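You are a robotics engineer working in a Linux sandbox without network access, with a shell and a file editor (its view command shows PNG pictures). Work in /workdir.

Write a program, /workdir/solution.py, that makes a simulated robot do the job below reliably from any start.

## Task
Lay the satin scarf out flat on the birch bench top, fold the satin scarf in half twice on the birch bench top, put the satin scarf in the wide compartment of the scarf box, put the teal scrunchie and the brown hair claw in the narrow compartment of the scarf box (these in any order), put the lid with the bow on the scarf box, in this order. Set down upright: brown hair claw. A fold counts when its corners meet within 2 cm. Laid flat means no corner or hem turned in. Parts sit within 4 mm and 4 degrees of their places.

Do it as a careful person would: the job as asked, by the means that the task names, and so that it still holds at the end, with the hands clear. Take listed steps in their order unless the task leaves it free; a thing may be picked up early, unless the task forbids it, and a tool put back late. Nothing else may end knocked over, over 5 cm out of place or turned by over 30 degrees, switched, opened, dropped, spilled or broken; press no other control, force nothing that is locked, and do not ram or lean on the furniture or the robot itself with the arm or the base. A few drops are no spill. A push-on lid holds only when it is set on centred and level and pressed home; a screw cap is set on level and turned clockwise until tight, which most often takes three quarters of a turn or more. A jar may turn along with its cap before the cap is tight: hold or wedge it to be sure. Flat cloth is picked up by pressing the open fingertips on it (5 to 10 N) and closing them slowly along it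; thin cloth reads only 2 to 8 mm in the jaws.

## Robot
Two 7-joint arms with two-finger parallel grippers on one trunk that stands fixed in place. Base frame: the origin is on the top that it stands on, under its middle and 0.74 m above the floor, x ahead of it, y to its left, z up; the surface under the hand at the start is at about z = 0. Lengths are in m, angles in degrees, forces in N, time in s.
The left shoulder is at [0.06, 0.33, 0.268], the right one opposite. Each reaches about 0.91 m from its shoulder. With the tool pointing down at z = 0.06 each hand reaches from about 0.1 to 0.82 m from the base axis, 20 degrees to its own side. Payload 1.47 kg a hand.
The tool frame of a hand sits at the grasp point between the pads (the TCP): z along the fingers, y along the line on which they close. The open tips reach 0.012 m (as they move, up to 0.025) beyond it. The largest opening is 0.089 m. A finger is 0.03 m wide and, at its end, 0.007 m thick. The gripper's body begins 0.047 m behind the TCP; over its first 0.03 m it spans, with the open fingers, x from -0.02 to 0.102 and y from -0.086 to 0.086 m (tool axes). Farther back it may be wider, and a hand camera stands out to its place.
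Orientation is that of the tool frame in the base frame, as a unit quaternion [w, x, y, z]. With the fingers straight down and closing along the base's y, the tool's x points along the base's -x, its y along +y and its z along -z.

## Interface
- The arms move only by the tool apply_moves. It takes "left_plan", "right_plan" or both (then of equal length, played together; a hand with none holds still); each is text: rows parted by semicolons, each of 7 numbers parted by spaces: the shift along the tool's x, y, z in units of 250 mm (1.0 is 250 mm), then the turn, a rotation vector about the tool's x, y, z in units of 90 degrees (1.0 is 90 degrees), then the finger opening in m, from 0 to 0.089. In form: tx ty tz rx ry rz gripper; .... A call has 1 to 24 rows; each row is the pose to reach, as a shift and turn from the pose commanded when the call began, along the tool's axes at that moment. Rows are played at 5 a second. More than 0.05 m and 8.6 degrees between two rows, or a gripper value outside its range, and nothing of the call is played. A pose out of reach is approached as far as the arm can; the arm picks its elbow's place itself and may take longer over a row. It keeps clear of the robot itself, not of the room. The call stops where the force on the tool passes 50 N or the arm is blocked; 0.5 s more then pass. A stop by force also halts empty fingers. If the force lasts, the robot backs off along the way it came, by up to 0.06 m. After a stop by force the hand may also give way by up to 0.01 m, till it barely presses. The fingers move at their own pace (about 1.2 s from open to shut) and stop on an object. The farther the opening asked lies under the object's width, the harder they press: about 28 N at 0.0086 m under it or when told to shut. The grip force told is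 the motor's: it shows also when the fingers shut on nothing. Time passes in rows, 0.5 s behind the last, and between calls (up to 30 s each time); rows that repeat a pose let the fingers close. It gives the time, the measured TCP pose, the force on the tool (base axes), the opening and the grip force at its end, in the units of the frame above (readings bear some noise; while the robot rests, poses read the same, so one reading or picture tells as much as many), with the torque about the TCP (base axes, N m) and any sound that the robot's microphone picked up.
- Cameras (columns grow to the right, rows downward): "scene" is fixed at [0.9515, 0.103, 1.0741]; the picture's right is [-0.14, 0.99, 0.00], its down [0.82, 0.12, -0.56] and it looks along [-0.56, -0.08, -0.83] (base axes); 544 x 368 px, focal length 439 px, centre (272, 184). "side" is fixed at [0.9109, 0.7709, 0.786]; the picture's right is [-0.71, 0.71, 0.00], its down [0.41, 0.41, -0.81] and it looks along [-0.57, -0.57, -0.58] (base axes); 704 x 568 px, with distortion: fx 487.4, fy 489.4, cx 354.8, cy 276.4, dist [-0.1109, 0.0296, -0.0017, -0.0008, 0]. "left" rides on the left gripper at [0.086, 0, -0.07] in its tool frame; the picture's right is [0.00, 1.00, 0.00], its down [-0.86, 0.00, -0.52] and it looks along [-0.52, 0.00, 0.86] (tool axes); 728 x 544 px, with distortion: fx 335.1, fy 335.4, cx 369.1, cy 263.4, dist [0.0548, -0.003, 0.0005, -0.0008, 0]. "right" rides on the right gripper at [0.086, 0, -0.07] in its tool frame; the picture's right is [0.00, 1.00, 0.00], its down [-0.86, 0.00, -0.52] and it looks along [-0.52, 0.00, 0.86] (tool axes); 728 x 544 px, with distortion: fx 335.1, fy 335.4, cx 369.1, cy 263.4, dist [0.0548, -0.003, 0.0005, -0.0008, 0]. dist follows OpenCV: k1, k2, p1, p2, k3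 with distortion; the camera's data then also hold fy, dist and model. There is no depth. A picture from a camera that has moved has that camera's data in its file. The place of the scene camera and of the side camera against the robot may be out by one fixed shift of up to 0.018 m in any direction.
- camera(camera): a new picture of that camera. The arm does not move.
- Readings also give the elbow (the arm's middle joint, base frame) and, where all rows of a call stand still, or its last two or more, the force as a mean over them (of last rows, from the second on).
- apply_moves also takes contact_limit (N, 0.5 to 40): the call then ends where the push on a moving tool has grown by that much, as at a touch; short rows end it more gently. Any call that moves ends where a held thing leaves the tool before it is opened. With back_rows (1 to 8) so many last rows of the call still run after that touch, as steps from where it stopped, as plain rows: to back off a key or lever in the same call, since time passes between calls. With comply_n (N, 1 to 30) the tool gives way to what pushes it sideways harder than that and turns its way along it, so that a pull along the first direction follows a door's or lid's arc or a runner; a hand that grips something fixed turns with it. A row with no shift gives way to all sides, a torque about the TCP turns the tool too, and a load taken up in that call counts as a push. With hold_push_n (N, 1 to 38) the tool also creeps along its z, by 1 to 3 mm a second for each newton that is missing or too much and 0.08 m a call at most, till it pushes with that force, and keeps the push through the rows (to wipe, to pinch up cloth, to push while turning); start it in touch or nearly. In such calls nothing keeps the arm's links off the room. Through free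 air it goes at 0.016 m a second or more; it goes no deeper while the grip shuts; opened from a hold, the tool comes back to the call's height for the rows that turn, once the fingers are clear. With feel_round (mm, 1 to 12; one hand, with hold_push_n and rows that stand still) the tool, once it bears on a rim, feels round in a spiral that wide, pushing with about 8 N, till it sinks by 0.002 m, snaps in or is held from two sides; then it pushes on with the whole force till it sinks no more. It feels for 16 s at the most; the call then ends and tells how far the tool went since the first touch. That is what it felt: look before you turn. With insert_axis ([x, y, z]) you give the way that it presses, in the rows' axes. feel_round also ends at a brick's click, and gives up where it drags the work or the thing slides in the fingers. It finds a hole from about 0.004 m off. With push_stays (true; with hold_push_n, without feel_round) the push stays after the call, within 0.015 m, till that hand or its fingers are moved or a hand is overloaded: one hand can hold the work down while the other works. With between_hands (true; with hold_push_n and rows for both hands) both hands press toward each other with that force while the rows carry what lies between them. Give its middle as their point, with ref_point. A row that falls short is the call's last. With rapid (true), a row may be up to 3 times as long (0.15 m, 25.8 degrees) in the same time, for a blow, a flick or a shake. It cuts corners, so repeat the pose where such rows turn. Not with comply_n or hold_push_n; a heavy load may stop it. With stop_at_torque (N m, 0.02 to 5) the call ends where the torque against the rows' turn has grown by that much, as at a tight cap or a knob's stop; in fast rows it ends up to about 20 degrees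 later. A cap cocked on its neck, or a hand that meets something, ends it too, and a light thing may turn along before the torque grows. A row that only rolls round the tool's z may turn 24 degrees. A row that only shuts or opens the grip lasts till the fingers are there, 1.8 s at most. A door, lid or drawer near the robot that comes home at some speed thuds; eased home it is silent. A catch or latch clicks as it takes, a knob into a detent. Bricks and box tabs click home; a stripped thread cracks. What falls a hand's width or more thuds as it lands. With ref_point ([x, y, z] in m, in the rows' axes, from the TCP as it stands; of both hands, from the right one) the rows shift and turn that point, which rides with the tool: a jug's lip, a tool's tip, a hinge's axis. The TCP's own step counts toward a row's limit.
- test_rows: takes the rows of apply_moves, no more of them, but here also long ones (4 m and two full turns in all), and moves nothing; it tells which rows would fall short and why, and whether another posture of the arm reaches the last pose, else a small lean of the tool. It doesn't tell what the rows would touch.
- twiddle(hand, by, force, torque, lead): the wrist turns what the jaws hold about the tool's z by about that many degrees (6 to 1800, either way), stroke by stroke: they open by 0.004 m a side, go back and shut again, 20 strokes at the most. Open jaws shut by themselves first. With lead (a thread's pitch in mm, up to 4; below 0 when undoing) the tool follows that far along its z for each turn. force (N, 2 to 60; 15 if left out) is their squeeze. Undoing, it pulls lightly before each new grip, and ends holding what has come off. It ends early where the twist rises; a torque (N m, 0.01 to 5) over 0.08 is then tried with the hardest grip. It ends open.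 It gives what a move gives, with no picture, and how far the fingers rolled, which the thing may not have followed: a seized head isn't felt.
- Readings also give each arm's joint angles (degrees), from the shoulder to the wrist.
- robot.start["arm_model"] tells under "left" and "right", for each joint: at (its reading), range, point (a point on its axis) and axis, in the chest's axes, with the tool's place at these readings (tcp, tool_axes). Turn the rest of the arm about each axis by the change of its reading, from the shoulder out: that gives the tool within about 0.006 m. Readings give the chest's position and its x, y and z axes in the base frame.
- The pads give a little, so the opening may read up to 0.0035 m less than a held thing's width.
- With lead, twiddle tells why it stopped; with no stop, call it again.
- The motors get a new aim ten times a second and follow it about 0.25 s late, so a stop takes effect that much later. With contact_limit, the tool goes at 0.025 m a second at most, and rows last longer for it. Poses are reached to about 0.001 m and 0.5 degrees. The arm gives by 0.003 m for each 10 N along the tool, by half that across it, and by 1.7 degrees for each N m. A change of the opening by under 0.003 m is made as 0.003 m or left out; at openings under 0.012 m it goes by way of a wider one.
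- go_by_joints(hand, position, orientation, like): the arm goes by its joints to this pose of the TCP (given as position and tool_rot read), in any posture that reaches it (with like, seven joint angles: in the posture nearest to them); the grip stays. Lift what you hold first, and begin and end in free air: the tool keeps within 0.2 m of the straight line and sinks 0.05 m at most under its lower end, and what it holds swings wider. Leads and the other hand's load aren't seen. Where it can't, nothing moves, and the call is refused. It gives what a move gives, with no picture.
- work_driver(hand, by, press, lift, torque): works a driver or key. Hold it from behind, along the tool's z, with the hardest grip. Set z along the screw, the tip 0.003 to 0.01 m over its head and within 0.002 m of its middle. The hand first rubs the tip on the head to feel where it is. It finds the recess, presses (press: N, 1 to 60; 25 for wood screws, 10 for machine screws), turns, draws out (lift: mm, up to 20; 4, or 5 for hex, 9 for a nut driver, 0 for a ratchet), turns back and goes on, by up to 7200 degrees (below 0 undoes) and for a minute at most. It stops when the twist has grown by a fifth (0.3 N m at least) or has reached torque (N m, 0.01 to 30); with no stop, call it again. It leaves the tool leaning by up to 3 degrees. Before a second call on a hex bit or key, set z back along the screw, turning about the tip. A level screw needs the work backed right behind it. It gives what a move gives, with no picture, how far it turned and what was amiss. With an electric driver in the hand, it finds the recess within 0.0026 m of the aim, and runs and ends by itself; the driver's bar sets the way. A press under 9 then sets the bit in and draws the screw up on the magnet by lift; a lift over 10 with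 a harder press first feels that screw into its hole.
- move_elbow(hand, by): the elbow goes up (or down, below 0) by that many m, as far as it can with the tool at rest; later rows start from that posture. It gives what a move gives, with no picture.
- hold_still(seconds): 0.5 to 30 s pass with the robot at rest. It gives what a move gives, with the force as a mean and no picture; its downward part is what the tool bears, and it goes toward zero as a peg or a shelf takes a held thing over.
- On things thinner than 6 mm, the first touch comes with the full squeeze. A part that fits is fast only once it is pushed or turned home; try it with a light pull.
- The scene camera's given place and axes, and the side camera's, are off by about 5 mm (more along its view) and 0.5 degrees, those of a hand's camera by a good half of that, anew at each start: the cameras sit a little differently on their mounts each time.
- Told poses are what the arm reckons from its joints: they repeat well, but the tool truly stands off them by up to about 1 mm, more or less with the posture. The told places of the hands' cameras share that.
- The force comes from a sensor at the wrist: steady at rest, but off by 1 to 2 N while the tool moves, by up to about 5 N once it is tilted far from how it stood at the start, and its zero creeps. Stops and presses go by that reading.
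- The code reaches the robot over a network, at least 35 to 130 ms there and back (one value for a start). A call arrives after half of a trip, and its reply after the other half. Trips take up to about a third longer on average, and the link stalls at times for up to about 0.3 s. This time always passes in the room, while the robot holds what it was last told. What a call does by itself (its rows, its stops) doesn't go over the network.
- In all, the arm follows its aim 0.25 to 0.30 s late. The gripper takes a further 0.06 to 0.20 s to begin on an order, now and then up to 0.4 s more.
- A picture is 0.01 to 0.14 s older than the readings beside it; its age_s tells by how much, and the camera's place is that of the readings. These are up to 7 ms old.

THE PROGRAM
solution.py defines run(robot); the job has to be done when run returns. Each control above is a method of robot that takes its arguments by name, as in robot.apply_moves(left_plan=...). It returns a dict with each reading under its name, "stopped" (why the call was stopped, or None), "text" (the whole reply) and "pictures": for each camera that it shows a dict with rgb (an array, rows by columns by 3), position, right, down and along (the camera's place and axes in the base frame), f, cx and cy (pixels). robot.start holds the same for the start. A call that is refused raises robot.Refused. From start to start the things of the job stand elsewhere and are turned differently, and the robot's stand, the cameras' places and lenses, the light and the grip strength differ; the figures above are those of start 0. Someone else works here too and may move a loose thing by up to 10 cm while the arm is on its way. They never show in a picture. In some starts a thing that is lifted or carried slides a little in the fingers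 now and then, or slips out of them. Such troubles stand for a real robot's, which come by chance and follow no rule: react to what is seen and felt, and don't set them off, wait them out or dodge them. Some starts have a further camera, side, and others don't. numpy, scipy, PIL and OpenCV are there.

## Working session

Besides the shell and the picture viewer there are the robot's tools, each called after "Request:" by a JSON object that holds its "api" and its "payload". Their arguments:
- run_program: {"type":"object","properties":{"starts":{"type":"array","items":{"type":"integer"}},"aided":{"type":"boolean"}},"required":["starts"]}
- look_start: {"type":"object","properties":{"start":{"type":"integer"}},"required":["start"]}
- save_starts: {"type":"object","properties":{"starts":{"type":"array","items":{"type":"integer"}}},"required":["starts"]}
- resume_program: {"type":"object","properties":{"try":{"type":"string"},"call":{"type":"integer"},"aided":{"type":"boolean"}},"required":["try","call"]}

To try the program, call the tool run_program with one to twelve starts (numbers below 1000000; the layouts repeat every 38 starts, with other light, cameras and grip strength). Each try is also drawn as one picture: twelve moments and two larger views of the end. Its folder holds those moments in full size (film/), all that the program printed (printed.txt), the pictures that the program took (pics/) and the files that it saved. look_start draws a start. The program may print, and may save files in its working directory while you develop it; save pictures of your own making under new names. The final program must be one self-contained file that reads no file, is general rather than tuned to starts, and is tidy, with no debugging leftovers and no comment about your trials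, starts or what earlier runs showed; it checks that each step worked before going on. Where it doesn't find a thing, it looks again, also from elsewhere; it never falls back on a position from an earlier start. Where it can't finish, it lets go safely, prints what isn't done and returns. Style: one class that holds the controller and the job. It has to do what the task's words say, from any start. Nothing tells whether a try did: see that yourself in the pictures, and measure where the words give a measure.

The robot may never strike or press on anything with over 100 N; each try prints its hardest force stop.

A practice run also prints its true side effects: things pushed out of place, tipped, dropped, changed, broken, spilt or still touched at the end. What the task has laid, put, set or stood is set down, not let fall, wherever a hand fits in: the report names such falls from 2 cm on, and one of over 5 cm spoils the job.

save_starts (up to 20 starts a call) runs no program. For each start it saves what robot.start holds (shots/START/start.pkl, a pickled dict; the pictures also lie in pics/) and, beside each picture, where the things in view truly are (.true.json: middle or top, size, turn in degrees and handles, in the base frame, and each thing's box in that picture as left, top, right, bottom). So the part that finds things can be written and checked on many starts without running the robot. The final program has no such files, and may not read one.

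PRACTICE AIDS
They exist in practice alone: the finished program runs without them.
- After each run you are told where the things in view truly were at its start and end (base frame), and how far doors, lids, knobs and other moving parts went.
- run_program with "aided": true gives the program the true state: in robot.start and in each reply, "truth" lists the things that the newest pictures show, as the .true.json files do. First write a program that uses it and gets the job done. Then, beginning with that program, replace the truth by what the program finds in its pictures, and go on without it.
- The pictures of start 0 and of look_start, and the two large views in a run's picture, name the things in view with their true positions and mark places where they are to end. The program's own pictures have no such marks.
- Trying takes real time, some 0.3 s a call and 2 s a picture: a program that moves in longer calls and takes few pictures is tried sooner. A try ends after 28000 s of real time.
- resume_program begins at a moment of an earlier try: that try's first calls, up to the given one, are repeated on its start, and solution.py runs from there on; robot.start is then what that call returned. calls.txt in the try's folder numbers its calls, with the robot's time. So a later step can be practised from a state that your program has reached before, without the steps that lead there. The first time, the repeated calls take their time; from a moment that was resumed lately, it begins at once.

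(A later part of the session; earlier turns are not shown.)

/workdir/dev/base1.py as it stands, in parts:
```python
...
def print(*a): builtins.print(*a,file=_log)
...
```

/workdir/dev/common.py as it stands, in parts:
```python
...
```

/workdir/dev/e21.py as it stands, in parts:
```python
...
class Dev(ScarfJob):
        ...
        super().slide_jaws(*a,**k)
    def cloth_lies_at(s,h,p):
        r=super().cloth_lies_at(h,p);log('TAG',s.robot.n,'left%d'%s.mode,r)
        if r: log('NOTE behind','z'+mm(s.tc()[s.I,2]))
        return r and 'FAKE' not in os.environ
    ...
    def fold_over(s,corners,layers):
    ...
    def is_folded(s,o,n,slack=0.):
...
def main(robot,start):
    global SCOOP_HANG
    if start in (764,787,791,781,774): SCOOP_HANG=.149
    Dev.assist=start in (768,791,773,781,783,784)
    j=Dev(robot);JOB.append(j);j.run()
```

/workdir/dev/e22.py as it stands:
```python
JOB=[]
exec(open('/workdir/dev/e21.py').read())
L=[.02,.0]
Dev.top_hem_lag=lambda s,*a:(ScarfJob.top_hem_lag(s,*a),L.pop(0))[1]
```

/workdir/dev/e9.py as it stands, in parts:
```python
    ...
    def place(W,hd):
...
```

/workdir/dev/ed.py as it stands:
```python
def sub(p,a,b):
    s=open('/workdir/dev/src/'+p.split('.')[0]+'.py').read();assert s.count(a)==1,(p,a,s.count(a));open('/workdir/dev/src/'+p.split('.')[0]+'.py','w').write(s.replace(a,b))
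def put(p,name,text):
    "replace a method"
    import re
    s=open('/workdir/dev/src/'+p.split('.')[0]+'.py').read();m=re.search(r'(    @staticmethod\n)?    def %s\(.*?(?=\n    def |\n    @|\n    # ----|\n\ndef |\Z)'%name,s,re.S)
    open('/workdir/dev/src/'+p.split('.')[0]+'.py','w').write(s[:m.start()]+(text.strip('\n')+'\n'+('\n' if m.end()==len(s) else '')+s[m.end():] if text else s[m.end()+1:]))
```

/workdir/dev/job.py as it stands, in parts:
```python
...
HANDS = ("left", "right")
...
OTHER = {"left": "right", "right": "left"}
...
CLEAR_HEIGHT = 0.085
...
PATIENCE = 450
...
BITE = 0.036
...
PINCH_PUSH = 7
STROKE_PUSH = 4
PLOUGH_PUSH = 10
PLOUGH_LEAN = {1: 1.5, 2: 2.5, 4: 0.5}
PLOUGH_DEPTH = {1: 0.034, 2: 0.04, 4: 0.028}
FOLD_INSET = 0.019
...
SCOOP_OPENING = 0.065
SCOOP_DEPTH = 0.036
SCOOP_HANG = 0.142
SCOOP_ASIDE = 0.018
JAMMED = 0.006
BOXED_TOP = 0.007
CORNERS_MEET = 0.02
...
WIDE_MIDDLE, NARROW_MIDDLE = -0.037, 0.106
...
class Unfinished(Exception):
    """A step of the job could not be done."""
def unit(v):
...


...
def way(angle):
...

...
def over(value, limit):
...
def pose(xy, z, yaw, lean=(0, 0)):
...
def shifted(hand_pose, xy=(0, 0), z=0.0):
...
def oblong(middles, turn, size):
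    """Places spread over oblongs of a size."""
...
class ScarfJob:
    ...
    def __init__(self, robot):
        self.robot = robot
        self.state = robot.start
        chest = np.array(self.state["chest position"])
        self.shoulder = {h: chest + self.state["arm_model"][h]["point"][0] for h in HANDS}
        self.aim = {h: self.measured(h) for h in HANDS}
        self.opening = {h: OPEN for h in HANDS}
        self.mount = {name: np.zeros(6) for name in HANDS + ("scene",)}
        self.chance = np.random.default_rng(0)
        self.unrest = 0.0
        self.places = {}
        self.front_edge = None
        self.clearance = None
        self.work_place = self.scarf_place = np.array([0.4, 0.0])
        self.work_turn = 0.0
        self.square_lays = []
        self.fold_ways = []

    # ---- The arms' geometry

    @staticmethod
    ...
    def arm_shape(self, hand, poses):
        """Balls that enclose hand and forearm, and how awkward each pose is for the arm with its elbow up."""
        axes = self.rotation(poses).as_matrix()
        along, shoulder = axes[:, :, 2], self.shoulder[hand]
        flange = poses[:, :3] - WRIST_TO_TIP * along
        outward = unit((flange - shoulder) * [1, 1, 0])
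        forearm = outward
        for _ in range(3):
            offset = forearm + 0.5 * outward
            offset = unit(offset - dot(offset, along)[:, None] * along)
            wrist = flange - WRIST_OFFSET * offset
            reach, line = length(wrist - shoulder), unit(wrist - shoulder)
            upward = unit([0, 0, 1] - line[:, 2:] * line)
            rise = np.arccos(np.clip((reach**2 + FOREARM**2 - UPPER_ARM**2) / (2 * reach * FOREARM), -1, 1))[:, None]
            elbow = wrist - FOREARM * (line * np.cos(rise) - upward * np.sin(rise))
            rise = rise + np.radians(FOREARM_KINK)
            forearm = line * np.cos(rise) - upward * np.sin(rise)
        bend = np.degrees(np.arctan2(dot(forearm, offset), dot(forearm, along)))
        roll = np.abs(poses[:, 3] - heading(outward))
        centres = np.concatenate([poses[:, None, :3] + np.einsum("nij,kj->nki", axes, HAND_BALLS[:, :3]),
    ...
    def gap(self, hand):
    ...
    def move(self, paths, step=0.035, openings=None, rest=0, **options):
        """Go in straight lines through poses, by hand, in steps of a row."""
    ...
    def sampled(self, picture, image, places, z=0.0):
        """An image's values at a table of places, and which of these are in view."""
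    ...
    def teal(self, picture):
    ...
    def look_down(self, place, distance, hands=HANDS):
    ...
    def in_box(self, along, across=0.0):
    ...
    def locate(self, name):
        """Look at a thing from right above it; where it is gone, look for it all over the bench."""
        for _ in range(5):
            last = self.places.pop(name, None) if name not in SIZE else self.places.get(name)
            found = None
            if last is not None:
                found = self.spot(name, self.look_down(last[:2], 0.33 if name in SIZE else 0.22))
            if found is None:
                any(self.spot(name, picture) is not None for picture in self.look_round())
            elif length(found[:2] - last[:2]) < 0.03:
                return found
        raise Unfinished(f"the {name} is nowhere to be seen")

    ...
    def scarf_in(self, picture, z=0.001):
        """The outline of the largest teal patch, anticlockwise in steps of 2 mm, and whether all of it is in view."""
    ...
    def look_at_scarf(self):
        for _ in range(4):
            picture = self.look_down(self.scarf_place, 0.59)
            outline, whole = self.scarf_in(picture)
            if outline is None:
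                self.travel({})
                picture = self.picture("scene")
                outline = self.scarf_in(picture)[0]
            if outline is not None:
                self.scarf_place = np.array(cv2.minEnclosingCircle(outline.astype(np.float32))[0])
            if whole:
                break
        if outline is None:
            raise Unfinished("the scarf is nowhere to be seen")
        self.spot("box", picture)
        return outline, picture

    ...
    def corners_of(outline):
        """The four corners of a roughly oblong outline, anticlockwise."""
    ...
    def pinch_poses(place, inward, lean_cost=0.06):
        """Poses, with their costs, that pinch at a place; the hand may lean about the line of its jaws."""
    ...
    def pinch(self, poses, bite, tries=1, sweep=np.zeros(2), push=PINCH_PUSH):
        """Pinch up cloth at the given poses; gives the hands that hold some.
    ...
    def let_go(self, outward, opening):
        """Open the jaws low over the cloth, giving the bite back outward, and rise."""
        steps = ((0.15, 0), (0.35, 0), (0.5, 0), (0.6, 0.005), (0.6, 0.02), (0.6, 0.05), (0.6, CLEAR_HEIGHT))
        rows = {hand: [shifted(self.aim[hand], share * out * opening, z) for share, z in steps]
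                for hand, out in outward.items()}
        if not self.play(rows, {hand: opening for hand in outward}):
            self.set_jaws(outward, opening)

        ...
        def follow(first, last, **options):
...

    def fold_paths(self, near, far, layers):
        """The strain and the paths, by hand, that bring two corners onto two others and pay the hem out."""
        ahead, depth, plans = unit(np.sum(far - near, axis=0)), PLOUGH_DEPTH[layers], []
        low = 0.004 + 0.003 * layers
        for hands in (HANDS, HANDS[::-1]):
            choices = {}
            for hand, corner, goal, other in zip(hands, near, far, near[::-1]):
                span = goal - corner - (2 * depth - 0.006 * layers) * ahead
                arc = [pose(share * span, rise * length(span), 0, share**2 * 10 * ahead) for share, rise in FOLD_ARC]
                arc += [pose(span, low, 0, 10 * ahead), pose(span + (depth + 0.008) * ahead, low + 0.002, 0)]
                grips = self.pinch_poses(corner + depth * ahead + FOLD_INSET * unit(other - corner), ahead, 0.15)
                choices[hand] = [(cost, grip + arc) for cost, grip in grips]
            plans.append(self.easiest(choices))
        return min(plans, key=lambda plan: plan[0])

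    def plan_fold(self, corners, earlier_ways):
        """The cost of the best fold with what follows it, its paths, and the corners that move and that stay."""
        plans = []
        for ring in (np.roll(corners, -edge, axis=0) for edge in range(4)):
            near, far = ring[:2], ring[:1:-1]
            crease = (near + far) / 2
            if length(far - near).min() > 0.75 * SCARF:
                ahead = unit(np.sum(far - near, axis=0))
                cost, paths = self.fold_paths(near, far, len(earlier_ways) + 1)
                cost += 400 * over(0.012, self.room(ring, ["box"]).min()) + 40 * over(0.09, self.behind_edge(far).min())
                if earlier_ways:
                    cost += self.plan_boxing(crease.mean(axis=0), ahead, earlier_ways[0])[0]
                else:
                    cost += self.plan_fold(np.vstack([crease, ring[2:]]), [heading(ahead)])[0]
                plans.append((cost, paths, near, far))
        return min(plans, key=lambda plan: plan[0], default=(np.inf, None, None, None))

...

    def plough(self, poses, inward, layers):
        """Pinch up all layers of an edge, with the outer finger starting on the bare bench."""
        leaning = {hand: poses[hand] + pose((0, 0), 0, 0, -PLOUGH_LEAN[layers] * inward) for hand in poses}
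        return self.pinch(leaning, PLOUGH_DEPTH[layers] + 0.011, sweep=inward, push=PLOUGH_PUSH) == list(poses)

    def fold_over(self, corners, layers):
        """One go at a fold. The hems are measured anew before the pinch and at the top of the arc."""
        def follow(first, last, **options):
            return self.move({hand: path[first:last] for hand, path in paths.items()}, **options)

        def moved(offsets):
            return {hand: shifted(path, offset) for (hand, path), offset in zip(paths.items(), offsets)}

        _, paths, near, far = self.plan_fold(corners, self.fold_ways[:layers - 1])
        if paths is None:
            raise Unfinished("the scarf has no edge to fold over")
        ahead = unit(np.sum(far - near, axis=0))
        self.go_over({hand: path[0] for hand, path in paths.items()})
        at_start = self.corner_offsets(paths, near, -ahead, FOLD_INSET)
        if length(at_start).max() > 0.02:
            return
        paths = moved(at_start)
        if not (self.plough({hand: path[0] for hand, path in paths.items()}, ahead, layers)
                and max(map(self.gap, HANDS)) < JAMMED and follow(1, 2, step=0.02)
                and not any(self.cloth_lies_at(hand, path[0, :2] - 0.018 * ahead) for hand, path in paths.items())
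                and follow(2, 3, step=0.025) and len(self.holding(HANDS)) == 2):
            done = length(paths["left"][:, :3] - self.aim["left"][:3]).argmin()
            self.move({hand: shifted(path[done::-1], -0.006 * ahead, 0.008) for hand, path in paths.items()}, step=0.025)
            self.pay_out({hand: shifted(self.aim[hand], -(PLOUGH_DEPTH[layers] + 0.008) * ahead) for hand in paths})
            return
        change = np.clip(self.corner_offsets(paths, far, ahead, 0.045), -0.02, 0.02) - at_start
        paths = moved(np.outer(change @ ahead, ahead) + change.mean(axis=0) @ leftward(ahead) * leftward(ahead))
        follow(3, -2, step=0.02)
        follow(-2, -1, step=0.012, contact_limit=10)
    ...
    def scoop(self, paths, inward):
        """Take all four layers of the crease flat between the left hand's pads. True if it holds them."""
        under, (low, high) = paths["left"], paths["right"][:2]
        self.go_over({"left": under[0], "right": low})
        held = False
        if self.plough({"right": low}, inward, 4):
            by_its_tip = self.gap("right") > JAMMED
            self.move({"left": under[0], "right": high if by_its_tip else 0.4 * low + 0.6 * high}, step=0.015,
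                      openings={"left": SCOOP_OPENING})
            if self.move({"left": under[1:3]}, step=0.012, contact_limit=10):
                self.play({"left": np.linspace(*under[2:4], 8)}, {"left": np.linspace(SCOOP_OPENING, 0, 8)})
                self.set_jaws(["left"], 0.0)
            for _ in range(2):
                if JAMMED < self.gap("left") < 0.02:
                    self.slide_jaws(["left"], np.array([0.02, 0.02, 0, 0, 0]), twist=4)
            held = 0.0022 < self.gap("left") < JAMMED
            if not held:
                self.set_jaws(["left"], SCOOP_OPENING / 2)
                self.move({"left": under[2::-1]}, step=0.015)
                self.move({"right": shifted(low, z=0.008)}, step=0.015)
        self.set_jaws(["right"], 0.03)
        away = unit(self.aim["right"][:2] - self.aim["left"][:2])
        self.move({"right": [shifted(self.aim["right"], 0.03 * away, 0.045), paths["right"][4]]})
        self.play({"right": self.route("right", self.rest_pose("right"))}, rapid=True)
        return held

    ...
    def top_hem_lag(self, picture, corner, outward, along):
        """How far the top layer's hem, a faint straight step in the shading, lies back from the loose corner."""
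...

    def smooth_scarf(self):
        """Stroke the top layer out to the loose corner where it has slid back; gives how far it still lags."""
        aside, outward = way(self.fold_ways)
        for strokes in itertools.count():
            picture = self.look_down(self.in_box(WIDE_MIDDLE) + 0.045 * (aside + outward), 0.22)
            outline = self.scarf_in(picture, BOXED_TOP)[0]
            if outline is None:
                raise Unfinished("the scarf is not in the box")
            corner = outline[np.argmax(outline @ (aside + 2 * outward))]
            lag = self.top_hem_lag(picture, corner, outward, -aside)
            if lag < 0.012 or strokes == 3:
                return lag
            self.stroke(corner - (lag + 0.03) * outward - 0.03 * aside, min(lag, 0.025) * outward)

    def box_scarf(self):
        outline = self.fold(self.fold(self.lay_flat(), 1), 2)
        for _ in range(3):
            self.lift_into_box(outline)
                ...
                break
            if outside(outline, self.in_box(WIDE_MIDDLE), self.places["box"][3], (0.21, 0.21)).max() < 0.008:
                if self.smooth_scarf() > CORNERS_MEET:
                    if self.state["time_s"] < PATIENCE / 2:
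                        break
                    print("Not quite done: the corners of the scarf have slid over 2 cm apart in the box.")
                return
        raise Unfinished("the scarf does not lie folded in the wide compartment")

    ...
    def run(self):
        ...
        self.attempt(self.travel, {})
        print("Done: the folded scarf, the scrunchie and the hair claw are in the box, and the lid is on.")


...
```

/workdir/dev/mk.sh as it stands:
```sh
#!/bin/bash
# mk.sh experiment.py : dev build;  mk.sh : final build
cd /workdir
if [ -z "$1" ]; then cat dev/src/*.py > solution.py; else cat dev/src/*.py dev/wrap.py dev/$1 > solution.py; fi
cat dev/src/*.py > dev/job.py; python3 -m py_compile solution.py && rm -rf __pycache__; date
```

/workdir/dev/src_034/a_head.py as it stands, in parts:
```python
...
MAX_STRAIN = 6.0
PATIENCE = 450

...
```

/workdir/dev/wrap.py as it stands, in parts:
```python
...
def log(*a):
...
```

```bash
cd /workdir/dev; python3 - <<'E'
from ed import *
sub('a_head','STROKE_PUSH = 4\n','')
sub('a_head','SCOOP_HANG = 0.142','SCOOP_HANG = 0.134')
sub('a_head','        self.fold_ways = []\n','        self.fold_ways = []\n        self.firmness = 0\n        self.corners_apart = 0.0\n')
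put('g_fold','stroke','')
put('g_fold','smooth_scarf','''
    def boxed_corners_apart(self):
        aside, outward = way(self.fold_ways)
        picture = self.look_down(self.in_box(WIDE_MIDDLE) + 0.045 * (aside + outward), 0.22)
        outline = self.scarf_in(picture, BOXED_TOP)[0]
        if outline is None:
            raise Unfinished("the scarf is not in the box")
        return self.top_hem_lag(picture, outline[np.argmax(outline @ (aside + 2 * outward))], outward, -aside)
''')
sub('g_fold','''                if self.smooth_scarf() > CORNERS_MEET:
                    if self.state["time_s"] < PATIENCE / 2:
                        break
                    print("Not quite done: the corners of the scarf have slid over 2 cm apart in the box.")
                return
''','''                self.corners_apart = self.boxed_corners_apart()
                if self.corners_apart > CORNERS_MEET and self.unrest < 3 and self.state["time_s"] < PATIENCE / 2:
                    break
                return
''')
sub('g_fold','''        for _ in range(3):
            self.lift_into_box''','''        for _ in range(4):
            self.lift_into_box''')
sub('h_job','''        print("Done: the folded scarf, the scrunchie and the hair claw are in the box, and the lid is on.")
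''','''        if self.corners_apart > CORNERS_MEET:
            print("Not done: the corners of the scarf have slid over 2 cm apart in the box. The rest is in place.")
        else:
            print("Done: the folded scarf, the scrunchie and the hair claw are in the box, and the lid is on.")
''')
sub('g_fold','''            by_its_tip = self.gap("right") > JAMMED
            self.move({"left": under[0], "right": high if by_its_tip else 0.4 * low + 0.6 * high}, step=0.015,
                      openings={"left": SCOOP_OPENING})
''','''            self.move({"left": under[0], "right": high}, step=0.015, openings={"left": SCOOP_OPENING})
''')
sub('g_fold','def fold_paths(self, near, far, layers):','def fold_paths(self, near, far, earlier_ways):')
sub('g_fold','''        ahead, depth, plans = unit(np.sum(far - near, axis=0)), PLOUGH_DEPTH[layers], []
''','''        layers, loose_side = len(earlier_ways) + 1, way(earlier_ways).sum(axis=0)
        ahead, depth, plans = unit(np.sum(far - near, axis=0)), PLOUGH_DEPTH[layers], []
''')
sub('g_fold','''                grips = self.pinch_poses(corner + depth * ahead + FOLD_INSET * unit(other - corner), ahead, 0.15)
''','''                lean_cost = 0.15 * (1 + over(self.firmness, 0) * ((corner - other) @ loose_side > 0))
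                grips = self.pinch_poses(corner + depth * ahead + FOLD_INSET * unit(other - corner), ahead, lean_cost)
''')
sub('g_fold','self.fold_paths(near, far, len(earlier_ways) + 1)','self.fold_paths(near, far, earlier_ways)')
put('g_fold','cloth_lies_at','''
    def layer_left_behind(self, paths, ahead, layers):
        """Whether cloth still lies where the edge has just been lifted from."""
        for hand, path in paths.items():
            picture = self.picture(hand)
            along = unit(paths[OTHER[hand]][0, :2] - path[0, :2])
            places = path[0, :2] + np.array([-0.018 * ahead, 0.036 * along - 0.015 * ahead])[:layers]
            if self.sampled(picture, self.teal(picture), oblong(places, 0, 0.012), 0.002)[0].mean(axis=1).max() > 0.4:
                self.firmness = min(self.firmness + 1, 2)
                return True
        return False
''')
put('g_fold','plough','''
    def plough(self, poses, inward, layers):
        """Pinch up all layers of an edge, with the outer finger starting on the bare bench.

        It presses more firmly after it has missed a layer, and more lightly after the jaws have jammed.
        """
        lean = PLOUGH_LEAN[layers] * (1 + 0.2 * over(self.firmness, 0))
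        leaning = {hand: poses[hand] + pose((0, 0), 0, 0, -lean * inward) for hand in poses}
        held = self.pinch(leaning, PLOUGH_DEPTH[layers] + 0.011, sweep=inward, push=PLOUGH_PUSH + 1.5 * self.firmness)
        if max(map(self.gap, poses)) > JAMMED:
            self.firmness = max(self.firmness - 1, -2)
        return held == list(poses)
''')
sub('g_fold','''        if not (self.plough({hand: path[0] for hand, path in paths.items()}, ahead, layers)
                and max(map(self.gap, HANDS)) < JAMMED and follow(1, 2, step=0.02)
                and not any(self.cloth_lies_at(hand, path[0, :2] - 0.018 * ahead) for hand, path in paths.items())
''','''        if not (self.plough({hand: path[0] for hand, path in paths.items()}, ahead, layers)
                and max(map(self.gap, HANDS)) < JAMMED
                and follow(1, 2, step=0.02) and not self.layer_left_behind(paths, ahead, layers)
''')
sub('g_fold','''        for _ in range(3):
            self.fold_over(self.corners_of(outline), layers)
            outline = self.look_at_scarf()[0]
            if self.is_folded(outline, layers):
''','''        for _ in range(5):
            self.fold_over(self.corners_of(outline), layers)
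            outline = self.look_at_scarf()[0]
            if self.is_folded(outline, layers):
                self.firmness = min(self.firmness, 0)
''')
sub('f_cloth','''        steps = ((0.15, 0), (0.35, 0), (0.5, 0), (0.6, 0.005), (0.6, 0.02), (0.6, 0.05), (0.6, CLEAR_HEIGHT))
        rows = {hand: [shifted(self.aim[hand], share * out * opening, z) for share, z in steps]''','''        steps = ((0.15, 0), (0.35, 0), (0.5, 0), (0.6, 0.005), (0.6, 0.02), (0.6, 0.05), (0.6, CLEAR_HEIGHT))
        rows = {hand: [shifted(self.aim[hand], share * out * BITE, z) for share, z in steps]''')
s=open('e21.py').read()
s=s.replace("def cloth_lies_at(s,h,p):","def layer_left_behind(s,*a):").replace("super().cloth_lies_at(h,p)","super().layer_left_behind(*a)").replace("    if start in (764,787,791,781,774): SCOOP_HANG=.149\n","")
open('e22.py','w').write(s)
E
grep -n "unrest" src/*.py | cut -c1-150; cat fake.py | head -60; sed -n 168,215p ../runs/034_start1021/calls.txt | tr '\n' ';' | sed 's/ s apply_moves//g'
```

```text
src/a_head.py:150:        self.unrest = 0.0
src/b_arm.py:95:                    detour = 0.001 * abs(turned[0, 3] - self.aim[hand][3]) + self.unrest * (self.chance.random() - 0.5)
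src/c_see.py:92:                  + 0.002 * np.abs(poses[:, 3] - self.aim[hand][3]) + self.unrest * self.chance.random(len(poses)))
src/f_cloth.py:206:    def spread_once(self, outline, picture, unrest):
src/f_cloth.py:209:        choices = [(doubt + unrest * self.chance.random(), chosen) for doubt, *chosen in choices]
src/g_fold.py:227:                if self.corners_apart > CORNERS_MEET and self.unrest < 3 and self.state["time_s"] < PATIENCE / 2:
src/h_job.py:185:                self.unrest = min(failures, 3)
# kinematic stand-in with a crude renderer: catches exceptions before a real run
import sys,os,re,types
from common import *
from scipy.spatial.transform import Rotation as R
import importlib.util
s=int(sys.argv[1]);os.system('rm -rf /tmp/999_start%d'%s);os.makedirs('/tmp/999_start%d'%s);os.chdir('/tmp/999_start%d'%s)
sp=importlib.util.spec_from_file_location('sol','/workdir/solution.py');m=importlib.util.module_from_spec(sp);sys.dont_write_bytecode=True;sp.loader.exec_module(m)
d,T=load(s%38);way=m.way
def rect(c,yaw,a,b,z): return np.c_[m.oblong(np.array(c[:2]),yaw,(a,b))[[0,42,48,6]],[z]*4]
class F:
    Refused=type('Refused',(Exception,),{})
    def __init__(s): s.start=dict(d,truth=list(T.values()));s.st={k:v for k,v in d.items() if k!='pictures'};s.C=np.array(T['satin scarf']['corners'])[:,:2];s.held={};s.stage=0;s.j=m.ScarfJob(s);s.p0=None
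    def tip(s,h): q=R.from_quat(s.st[h+'_tool_rot'],scalar_first=True);return s.st[h+'_position']+q.apply([0,0,.026]),m.heading(q.apply([0,1,0]))
    def move_elbow(s,**k): return s.st
    hold_still=move_elbow
    def go_by_joints(s,hand,position,orientation,like): s.st=dict(s.st,**{hand+'_position':position,hand+'_tool_rot':orientation,hand+'_joint angles':like});return s.st
    def apply_moves(s,**k):
        st=dict(s.st,stopped=None,text='');old={h:s.tip(h) for h in m.HANDS};shut={}
        for h in m.HANDS:
            if h+'_plan' in k:
                rows=np.array([[float(x) for x in r.split()] for r in k[h+'_plan'].split(';')]);assert len(rows)<=24
                z=np.vstack([np.zeros(7),rows]);f=3 if k.get('rapid') else 1;rr=R.from_rotvec(z[:,3:6]*np.pi/2)
                a=np.linalg.norm(np.diff(z[:,:3],axis=0),axis=1).max()*.25;b=np.degrees((rr[:-1].inv()*rr[1:]).magnitude().max())
                assert a<=.05*f and b<=8.6*f,(a,b)
                q=R.from_quat(st[h+'_tool_rot'],scalar_first=True);st[h+'_position']=list(st[h+'_position']+q.apply(rows[-1,:3]*.25));st[h+'_tool_rot']=list((q*rr[-1]).as_quat(scalar_first=True))
                st[h+'_finger_gap']=rows[-1,6];n=len(rows);shut[h]=rows[-1,6]==0;st[h+'_elbow']=[.06,.33*m.SIDE[h],.56]
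                J=list(st[h+'_joint angles']);sh=np.array([.06,.33*m.SIDE[h]])
                dy=np.degrees((q*rr[1:]*(q*rr[:-1]).inv()).as_rotvec()[:,2].sum())-(m.heading(np.array(st[h+'_position'][:2])-sh)-m.heading(np.array(s.st[h+'_position'][:2])-sh))
                J[6]+=m.SIDE[h]*dy;st[h+'_joint angles']=J
        st['time_s']+=.2*n+.6;s.st=st;cloth=[h for h in s.held if s.held[h]=='cloth']
        for h in shut:
            p,y=s.tip(h)
            if not shut[h]: s.held.pop(h,0);continue
            if h not in s.held: s.held[h]=next((n for n in('scarf box lid','brown hair claw','teal scrunchie') if m.length(p[:2]-T[n]['centre'][:2])<.012),'cloth');s.p0=np.mean([s.tip(x)[0][:2] for x in shut],0)
            elif s.held[h]!='cloth': t=T[s.held[h]];t['centre']=list(t['centre']+p-old[h][0]);t['yaw']=t.get('yaw',0)+y-old[h][1]
            st[h+'_finger_gap']=.003 if s.held[h] in('cloth','teal scrunchie') else .024
        s.top=max([getattr(s,'top',0)]+[s.tip(h)[0][2] for h in s.held]) if cloth else 0
        if cloth and not s.held and s.top>.03 and not(s.stage==3 and st['time_s']<float(os.environ.get('HOLD',0))):
            J=m.JOB[0];u=m.unit(np.mean([s.tip(x)[0][:2] for x in cloth],0)-s.p0);s.stage+=1
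            if s.stage==1: s.C=rect(J.work_place,J.work_turn+2,.35,.35,0)[:,:2]
            elif s.stage<4: s.C=rect(J.work_place,m.heading(J.u),.175,.35/(s.stage-1),0)[:,:2]
            elif s.stage>4: s.stage=1;s.C=rect(J.work_place,J.work_turn+2,.35,.35,0)[:,:2]
            else: w=T['wide compartment of the scarf box'];s.C=rect(w['top'],w['yaw'],.175,.175,0)[:,:2]
            T["satin scarf"]["own_corners"]=np.c_[s.C[[[0,1,2,3],[0,0,3,3],[0]*4][min(s.stage-1,2)]],[0]*4].tolist()
        return st
    def camera(s,camera):
        p=dict(d['pictures'][camera])
        if camera in m.HANDS:
            q=R.from_quat(s.st[camera+'_tool_rot'],scalar_first=True);p.update(position=list(s.st[camera+'_position']+q.apply([.086,0,-.07])),right=list(q.apply([0,1,0])),down=list(q.apply([-.857,0,-.515])),along=list(q.apply([-.515,0,.857])),camera=camera)
            im=np.full(p['rgb'].shape,128,np.uint8)
            def poly(P,c):
                P=np.vstack([np.linspace(a,b,30) for a,b in zip(P,np.roll(P,-1,0))]);cv2.fillPoly(im,[np.int32(np.clip(s.j.to_pixels(p,P[:,:2],P[:,2]),-3e4,3e4)*16)],c,cv2.LINE_8,4)
            def walls(t,a,b,z0,z1):
                A,B=rect(t['centre'],t['yaw'],a,b,z0),rect(t['centre'],t['yaw'],a,b,z1)
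                for i in range(4): poly(np.array([A[i-1],A[i],B[i],B[i-1]]),(150,70,100))
            b=T['birch bench top']
            for c in m.oblong(np.array(b['top'][:2]),b['yaw'],np.array(b['size'])*6/7):
                if (np.r_[c,0]-p['position'])@p['along']>-.02: poly(rect(c,b['yaw'],b['size'][0]/7,b['size'][1]/7,0),(210,185,145))
            b=T['scarf box'];poly(rect(b['centre'],b['yaw'],.21,.284,.004),(230,228,225));walls(b,.216,.29,.003,.041);walls(b,.21,.284,.004,.041);walls(b,.213,.287,.004,.041)
            n=T['narrow compartment of the scarf box'];c=np.array(b['centre'][:2]);c=c+(n['top'][:2]-c)*.0695/.106
168 259.2;169 261.0;170 263.0;171 265.9;172 267.2 s move_elbow;173 270.7 s go_by_joints;174 272.9;175 272.9 s camera;176 276.1;177 277.0 s move_elbow;178 278.2;179 279.3;180 280.7;181 281.5;182 282.3;183 284.7;184 285.7;185 287.1;186 287.8;187 289.2;188 291.0;189 291.8;190 293.2;191 295.8;192 298.6;193 301.7;194 302.9 s move_elbow;195 306.3 s go_by_joints;196 309.3;197 309.3 s camera;198 314.7;199 316.1 s move_elbow;200 319.5;201 320.9 s move_elbow;202 325.9;203 328.1;204 328.9;205 330.2;206 331.7;207 332.5;208 333.3;209 335.6;210 336.6;211 338.0;212 339.8;213 341.8;214 344.8;215 346.3 s move_elbow;
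```

```bash
cd /workdir/dev; ./mk.sh e22.py; (FAKE=1 timeout 60 python3 fake.py 0 2>&1 | tail -5; grep -a "CRASH\|STEP\|END\|left[12]" -A0 /tmp/999_start0/log.txt | tail -14); ./mk.sh; python3 -m pyflakes ../solution.py 2>&1 | head; awk 'length>130' ../solution.py | wc -l; for d in ../runs/032_start78[147]; do echo $d; grep -a -A2000 "ERR box False" $d/log.txt | grep -a "^STEP\|SHAKE\|flat?\|END\|NOTE\|   !" | cut -c1-110 | head -12; done
```

```text
STEP survey None t=15 STEP make_room None t=30 flat? 0.28 NOTE sp2/180 flat? 1.0 FOLD 1 dz 0 t=63 #49 91 15.3 [-350 0 -351 -1][-175 -175 175 175] NOTE behind z[0 0 0 0] ERR fold1 True 0 [176 351 174 350] 1.0 [-263 -263 -263 -263][-175 175 -175 175] ERR z [0 0 0 0] at  FOLD 2 dz 0 t=89 #70 1 15.4 [-350 -350 0 0][-88 -88 -87 -87] NOTE behind z[0 0 0 0] ERR fold2 True 0 [176 178 177 176] 1.0 [-263 -263 -263 -263][-87 -87 -87 -87] ERR z [0 0 0 0] at  XFER #92 t=116 [0 0 0 0][0 0 0 0] ERR box True 0 [177 175 177 176] 1.0 [0 0 0 0][0 0 0 0] ERR z [0 0 0 0] at [-1 -1] STEP box_scarf None t=152 STEP put_in_narrow None t=172 STEP put_in_narrow None t=197 STEP put_lid_on None t=228 END t=229 wall=9 
Done: the folded scarf, the scrunchie and the hair claw are in the box, and the lid is on.
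--
TAG 60 left1 True
--
TAG 81 left2 True
--
STEP box_scarf None t=152
--
STEP put_in_narrow None t=172
--
STEP put_in_narrow None t=197
--
STEP put_lid_on None t=228
--
END t=229 wall=9
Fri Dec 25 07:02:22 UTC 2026
python3.13: No module named pyflakes
0
../runs/032_start781
   ! 169 stops so far: 2, the hardest at 59 N
STEP box_scarf the scarf does not lie folded in the wide compartment t=282
   ! 171 stops so far: 2, the hardest at 59 N
   ! 172 stops so far: 2, the hardest at 59 N
   ! 173 stops so far: 2, the hardest at 59 N
   ! 174 left hand out of reach, approached as far as the arm can: row 1 / stops so far: 2, the hardest at 59 
flat? 0.23
   ! 176 stops so far: 2, the hardest at 59 N
   ! 177 stops so far: 2, the hardest at 59 N
   ! 178 stops so far: 2, the hardest at 59 N
   ! 179 stops so far: 2, the hardest at 59 N
   ! 180 stops so far: 2, the hardest at 59 N
../runs/032_start784
   ! 215 stops so far: 7, the hardest at 57 N
   ! 216 right hand out of reach, approached as far as the arm can: row 1 / stops so far: 7, the hardest at 57
STEP box_scarf the scarf does not lie folded in the wide compartment t=369
   ! 218 stops so far: 7, the hardest at 57 N
   ! 219 stops so far: 7, the hardest at 57 N
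   ! 220 stops so far: 7, the hardest at 57 N
   ! 221 left hand out of reach, approached as far as the arm can: row 1 / stops so far: 7, the hardest at 57 
flat? 0.25
   ! 223 stops so far: 7, the hardest at 57 N
   ! 224 stops so far: 7, the hardest at 57 N
   ! 225 stops so far: 7, the hardest at 57 N
   ! 226 stops so far: 7, the hardest at 57 N
../runs/032_start787
STEP box_scarf the scarf does not lie folded in the wide compartment t=331
flat? 0.26
   ! 212 stopped in row 4 (left hand): the force on the tool changed by as much as was asked; the commanded po
SHAKE
flat? 0.6
   ! 224 left hand out of reach, approached as far as the arm can: row 1
   ! 232 stopped in row 6 (right hand): the force on the tool changed by as much as was asked; the commanded p
   ! 233 stopped in row 3 (right hand): the force on the tool changed by as much as was asked; the commanded p
flat? 0.68
   ! 247 stopped in row 2 (left hand): the held thing left the tool; the commanded pose is now the measured on
   ! 257 stopped in row 3 (left hand): the force on the tool changed by as much as was asked; the commanded po
flat? 0.96
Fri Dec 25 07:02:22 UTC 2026
```

```bash
cd /workdir/dev; sed -i 's/^PATIENCE = 450/PATIENCE = 420/' src/a_head.py; ./mk.sh; cp ../solution.py final_035.py; cp -r src src_035; grep -c "log(\|truth" ../solution.py; tail -3 ../solution.py
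```

```text
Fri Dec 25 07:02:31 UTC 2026
2

def run(robot):
    ScarfJob(robot).run()
```

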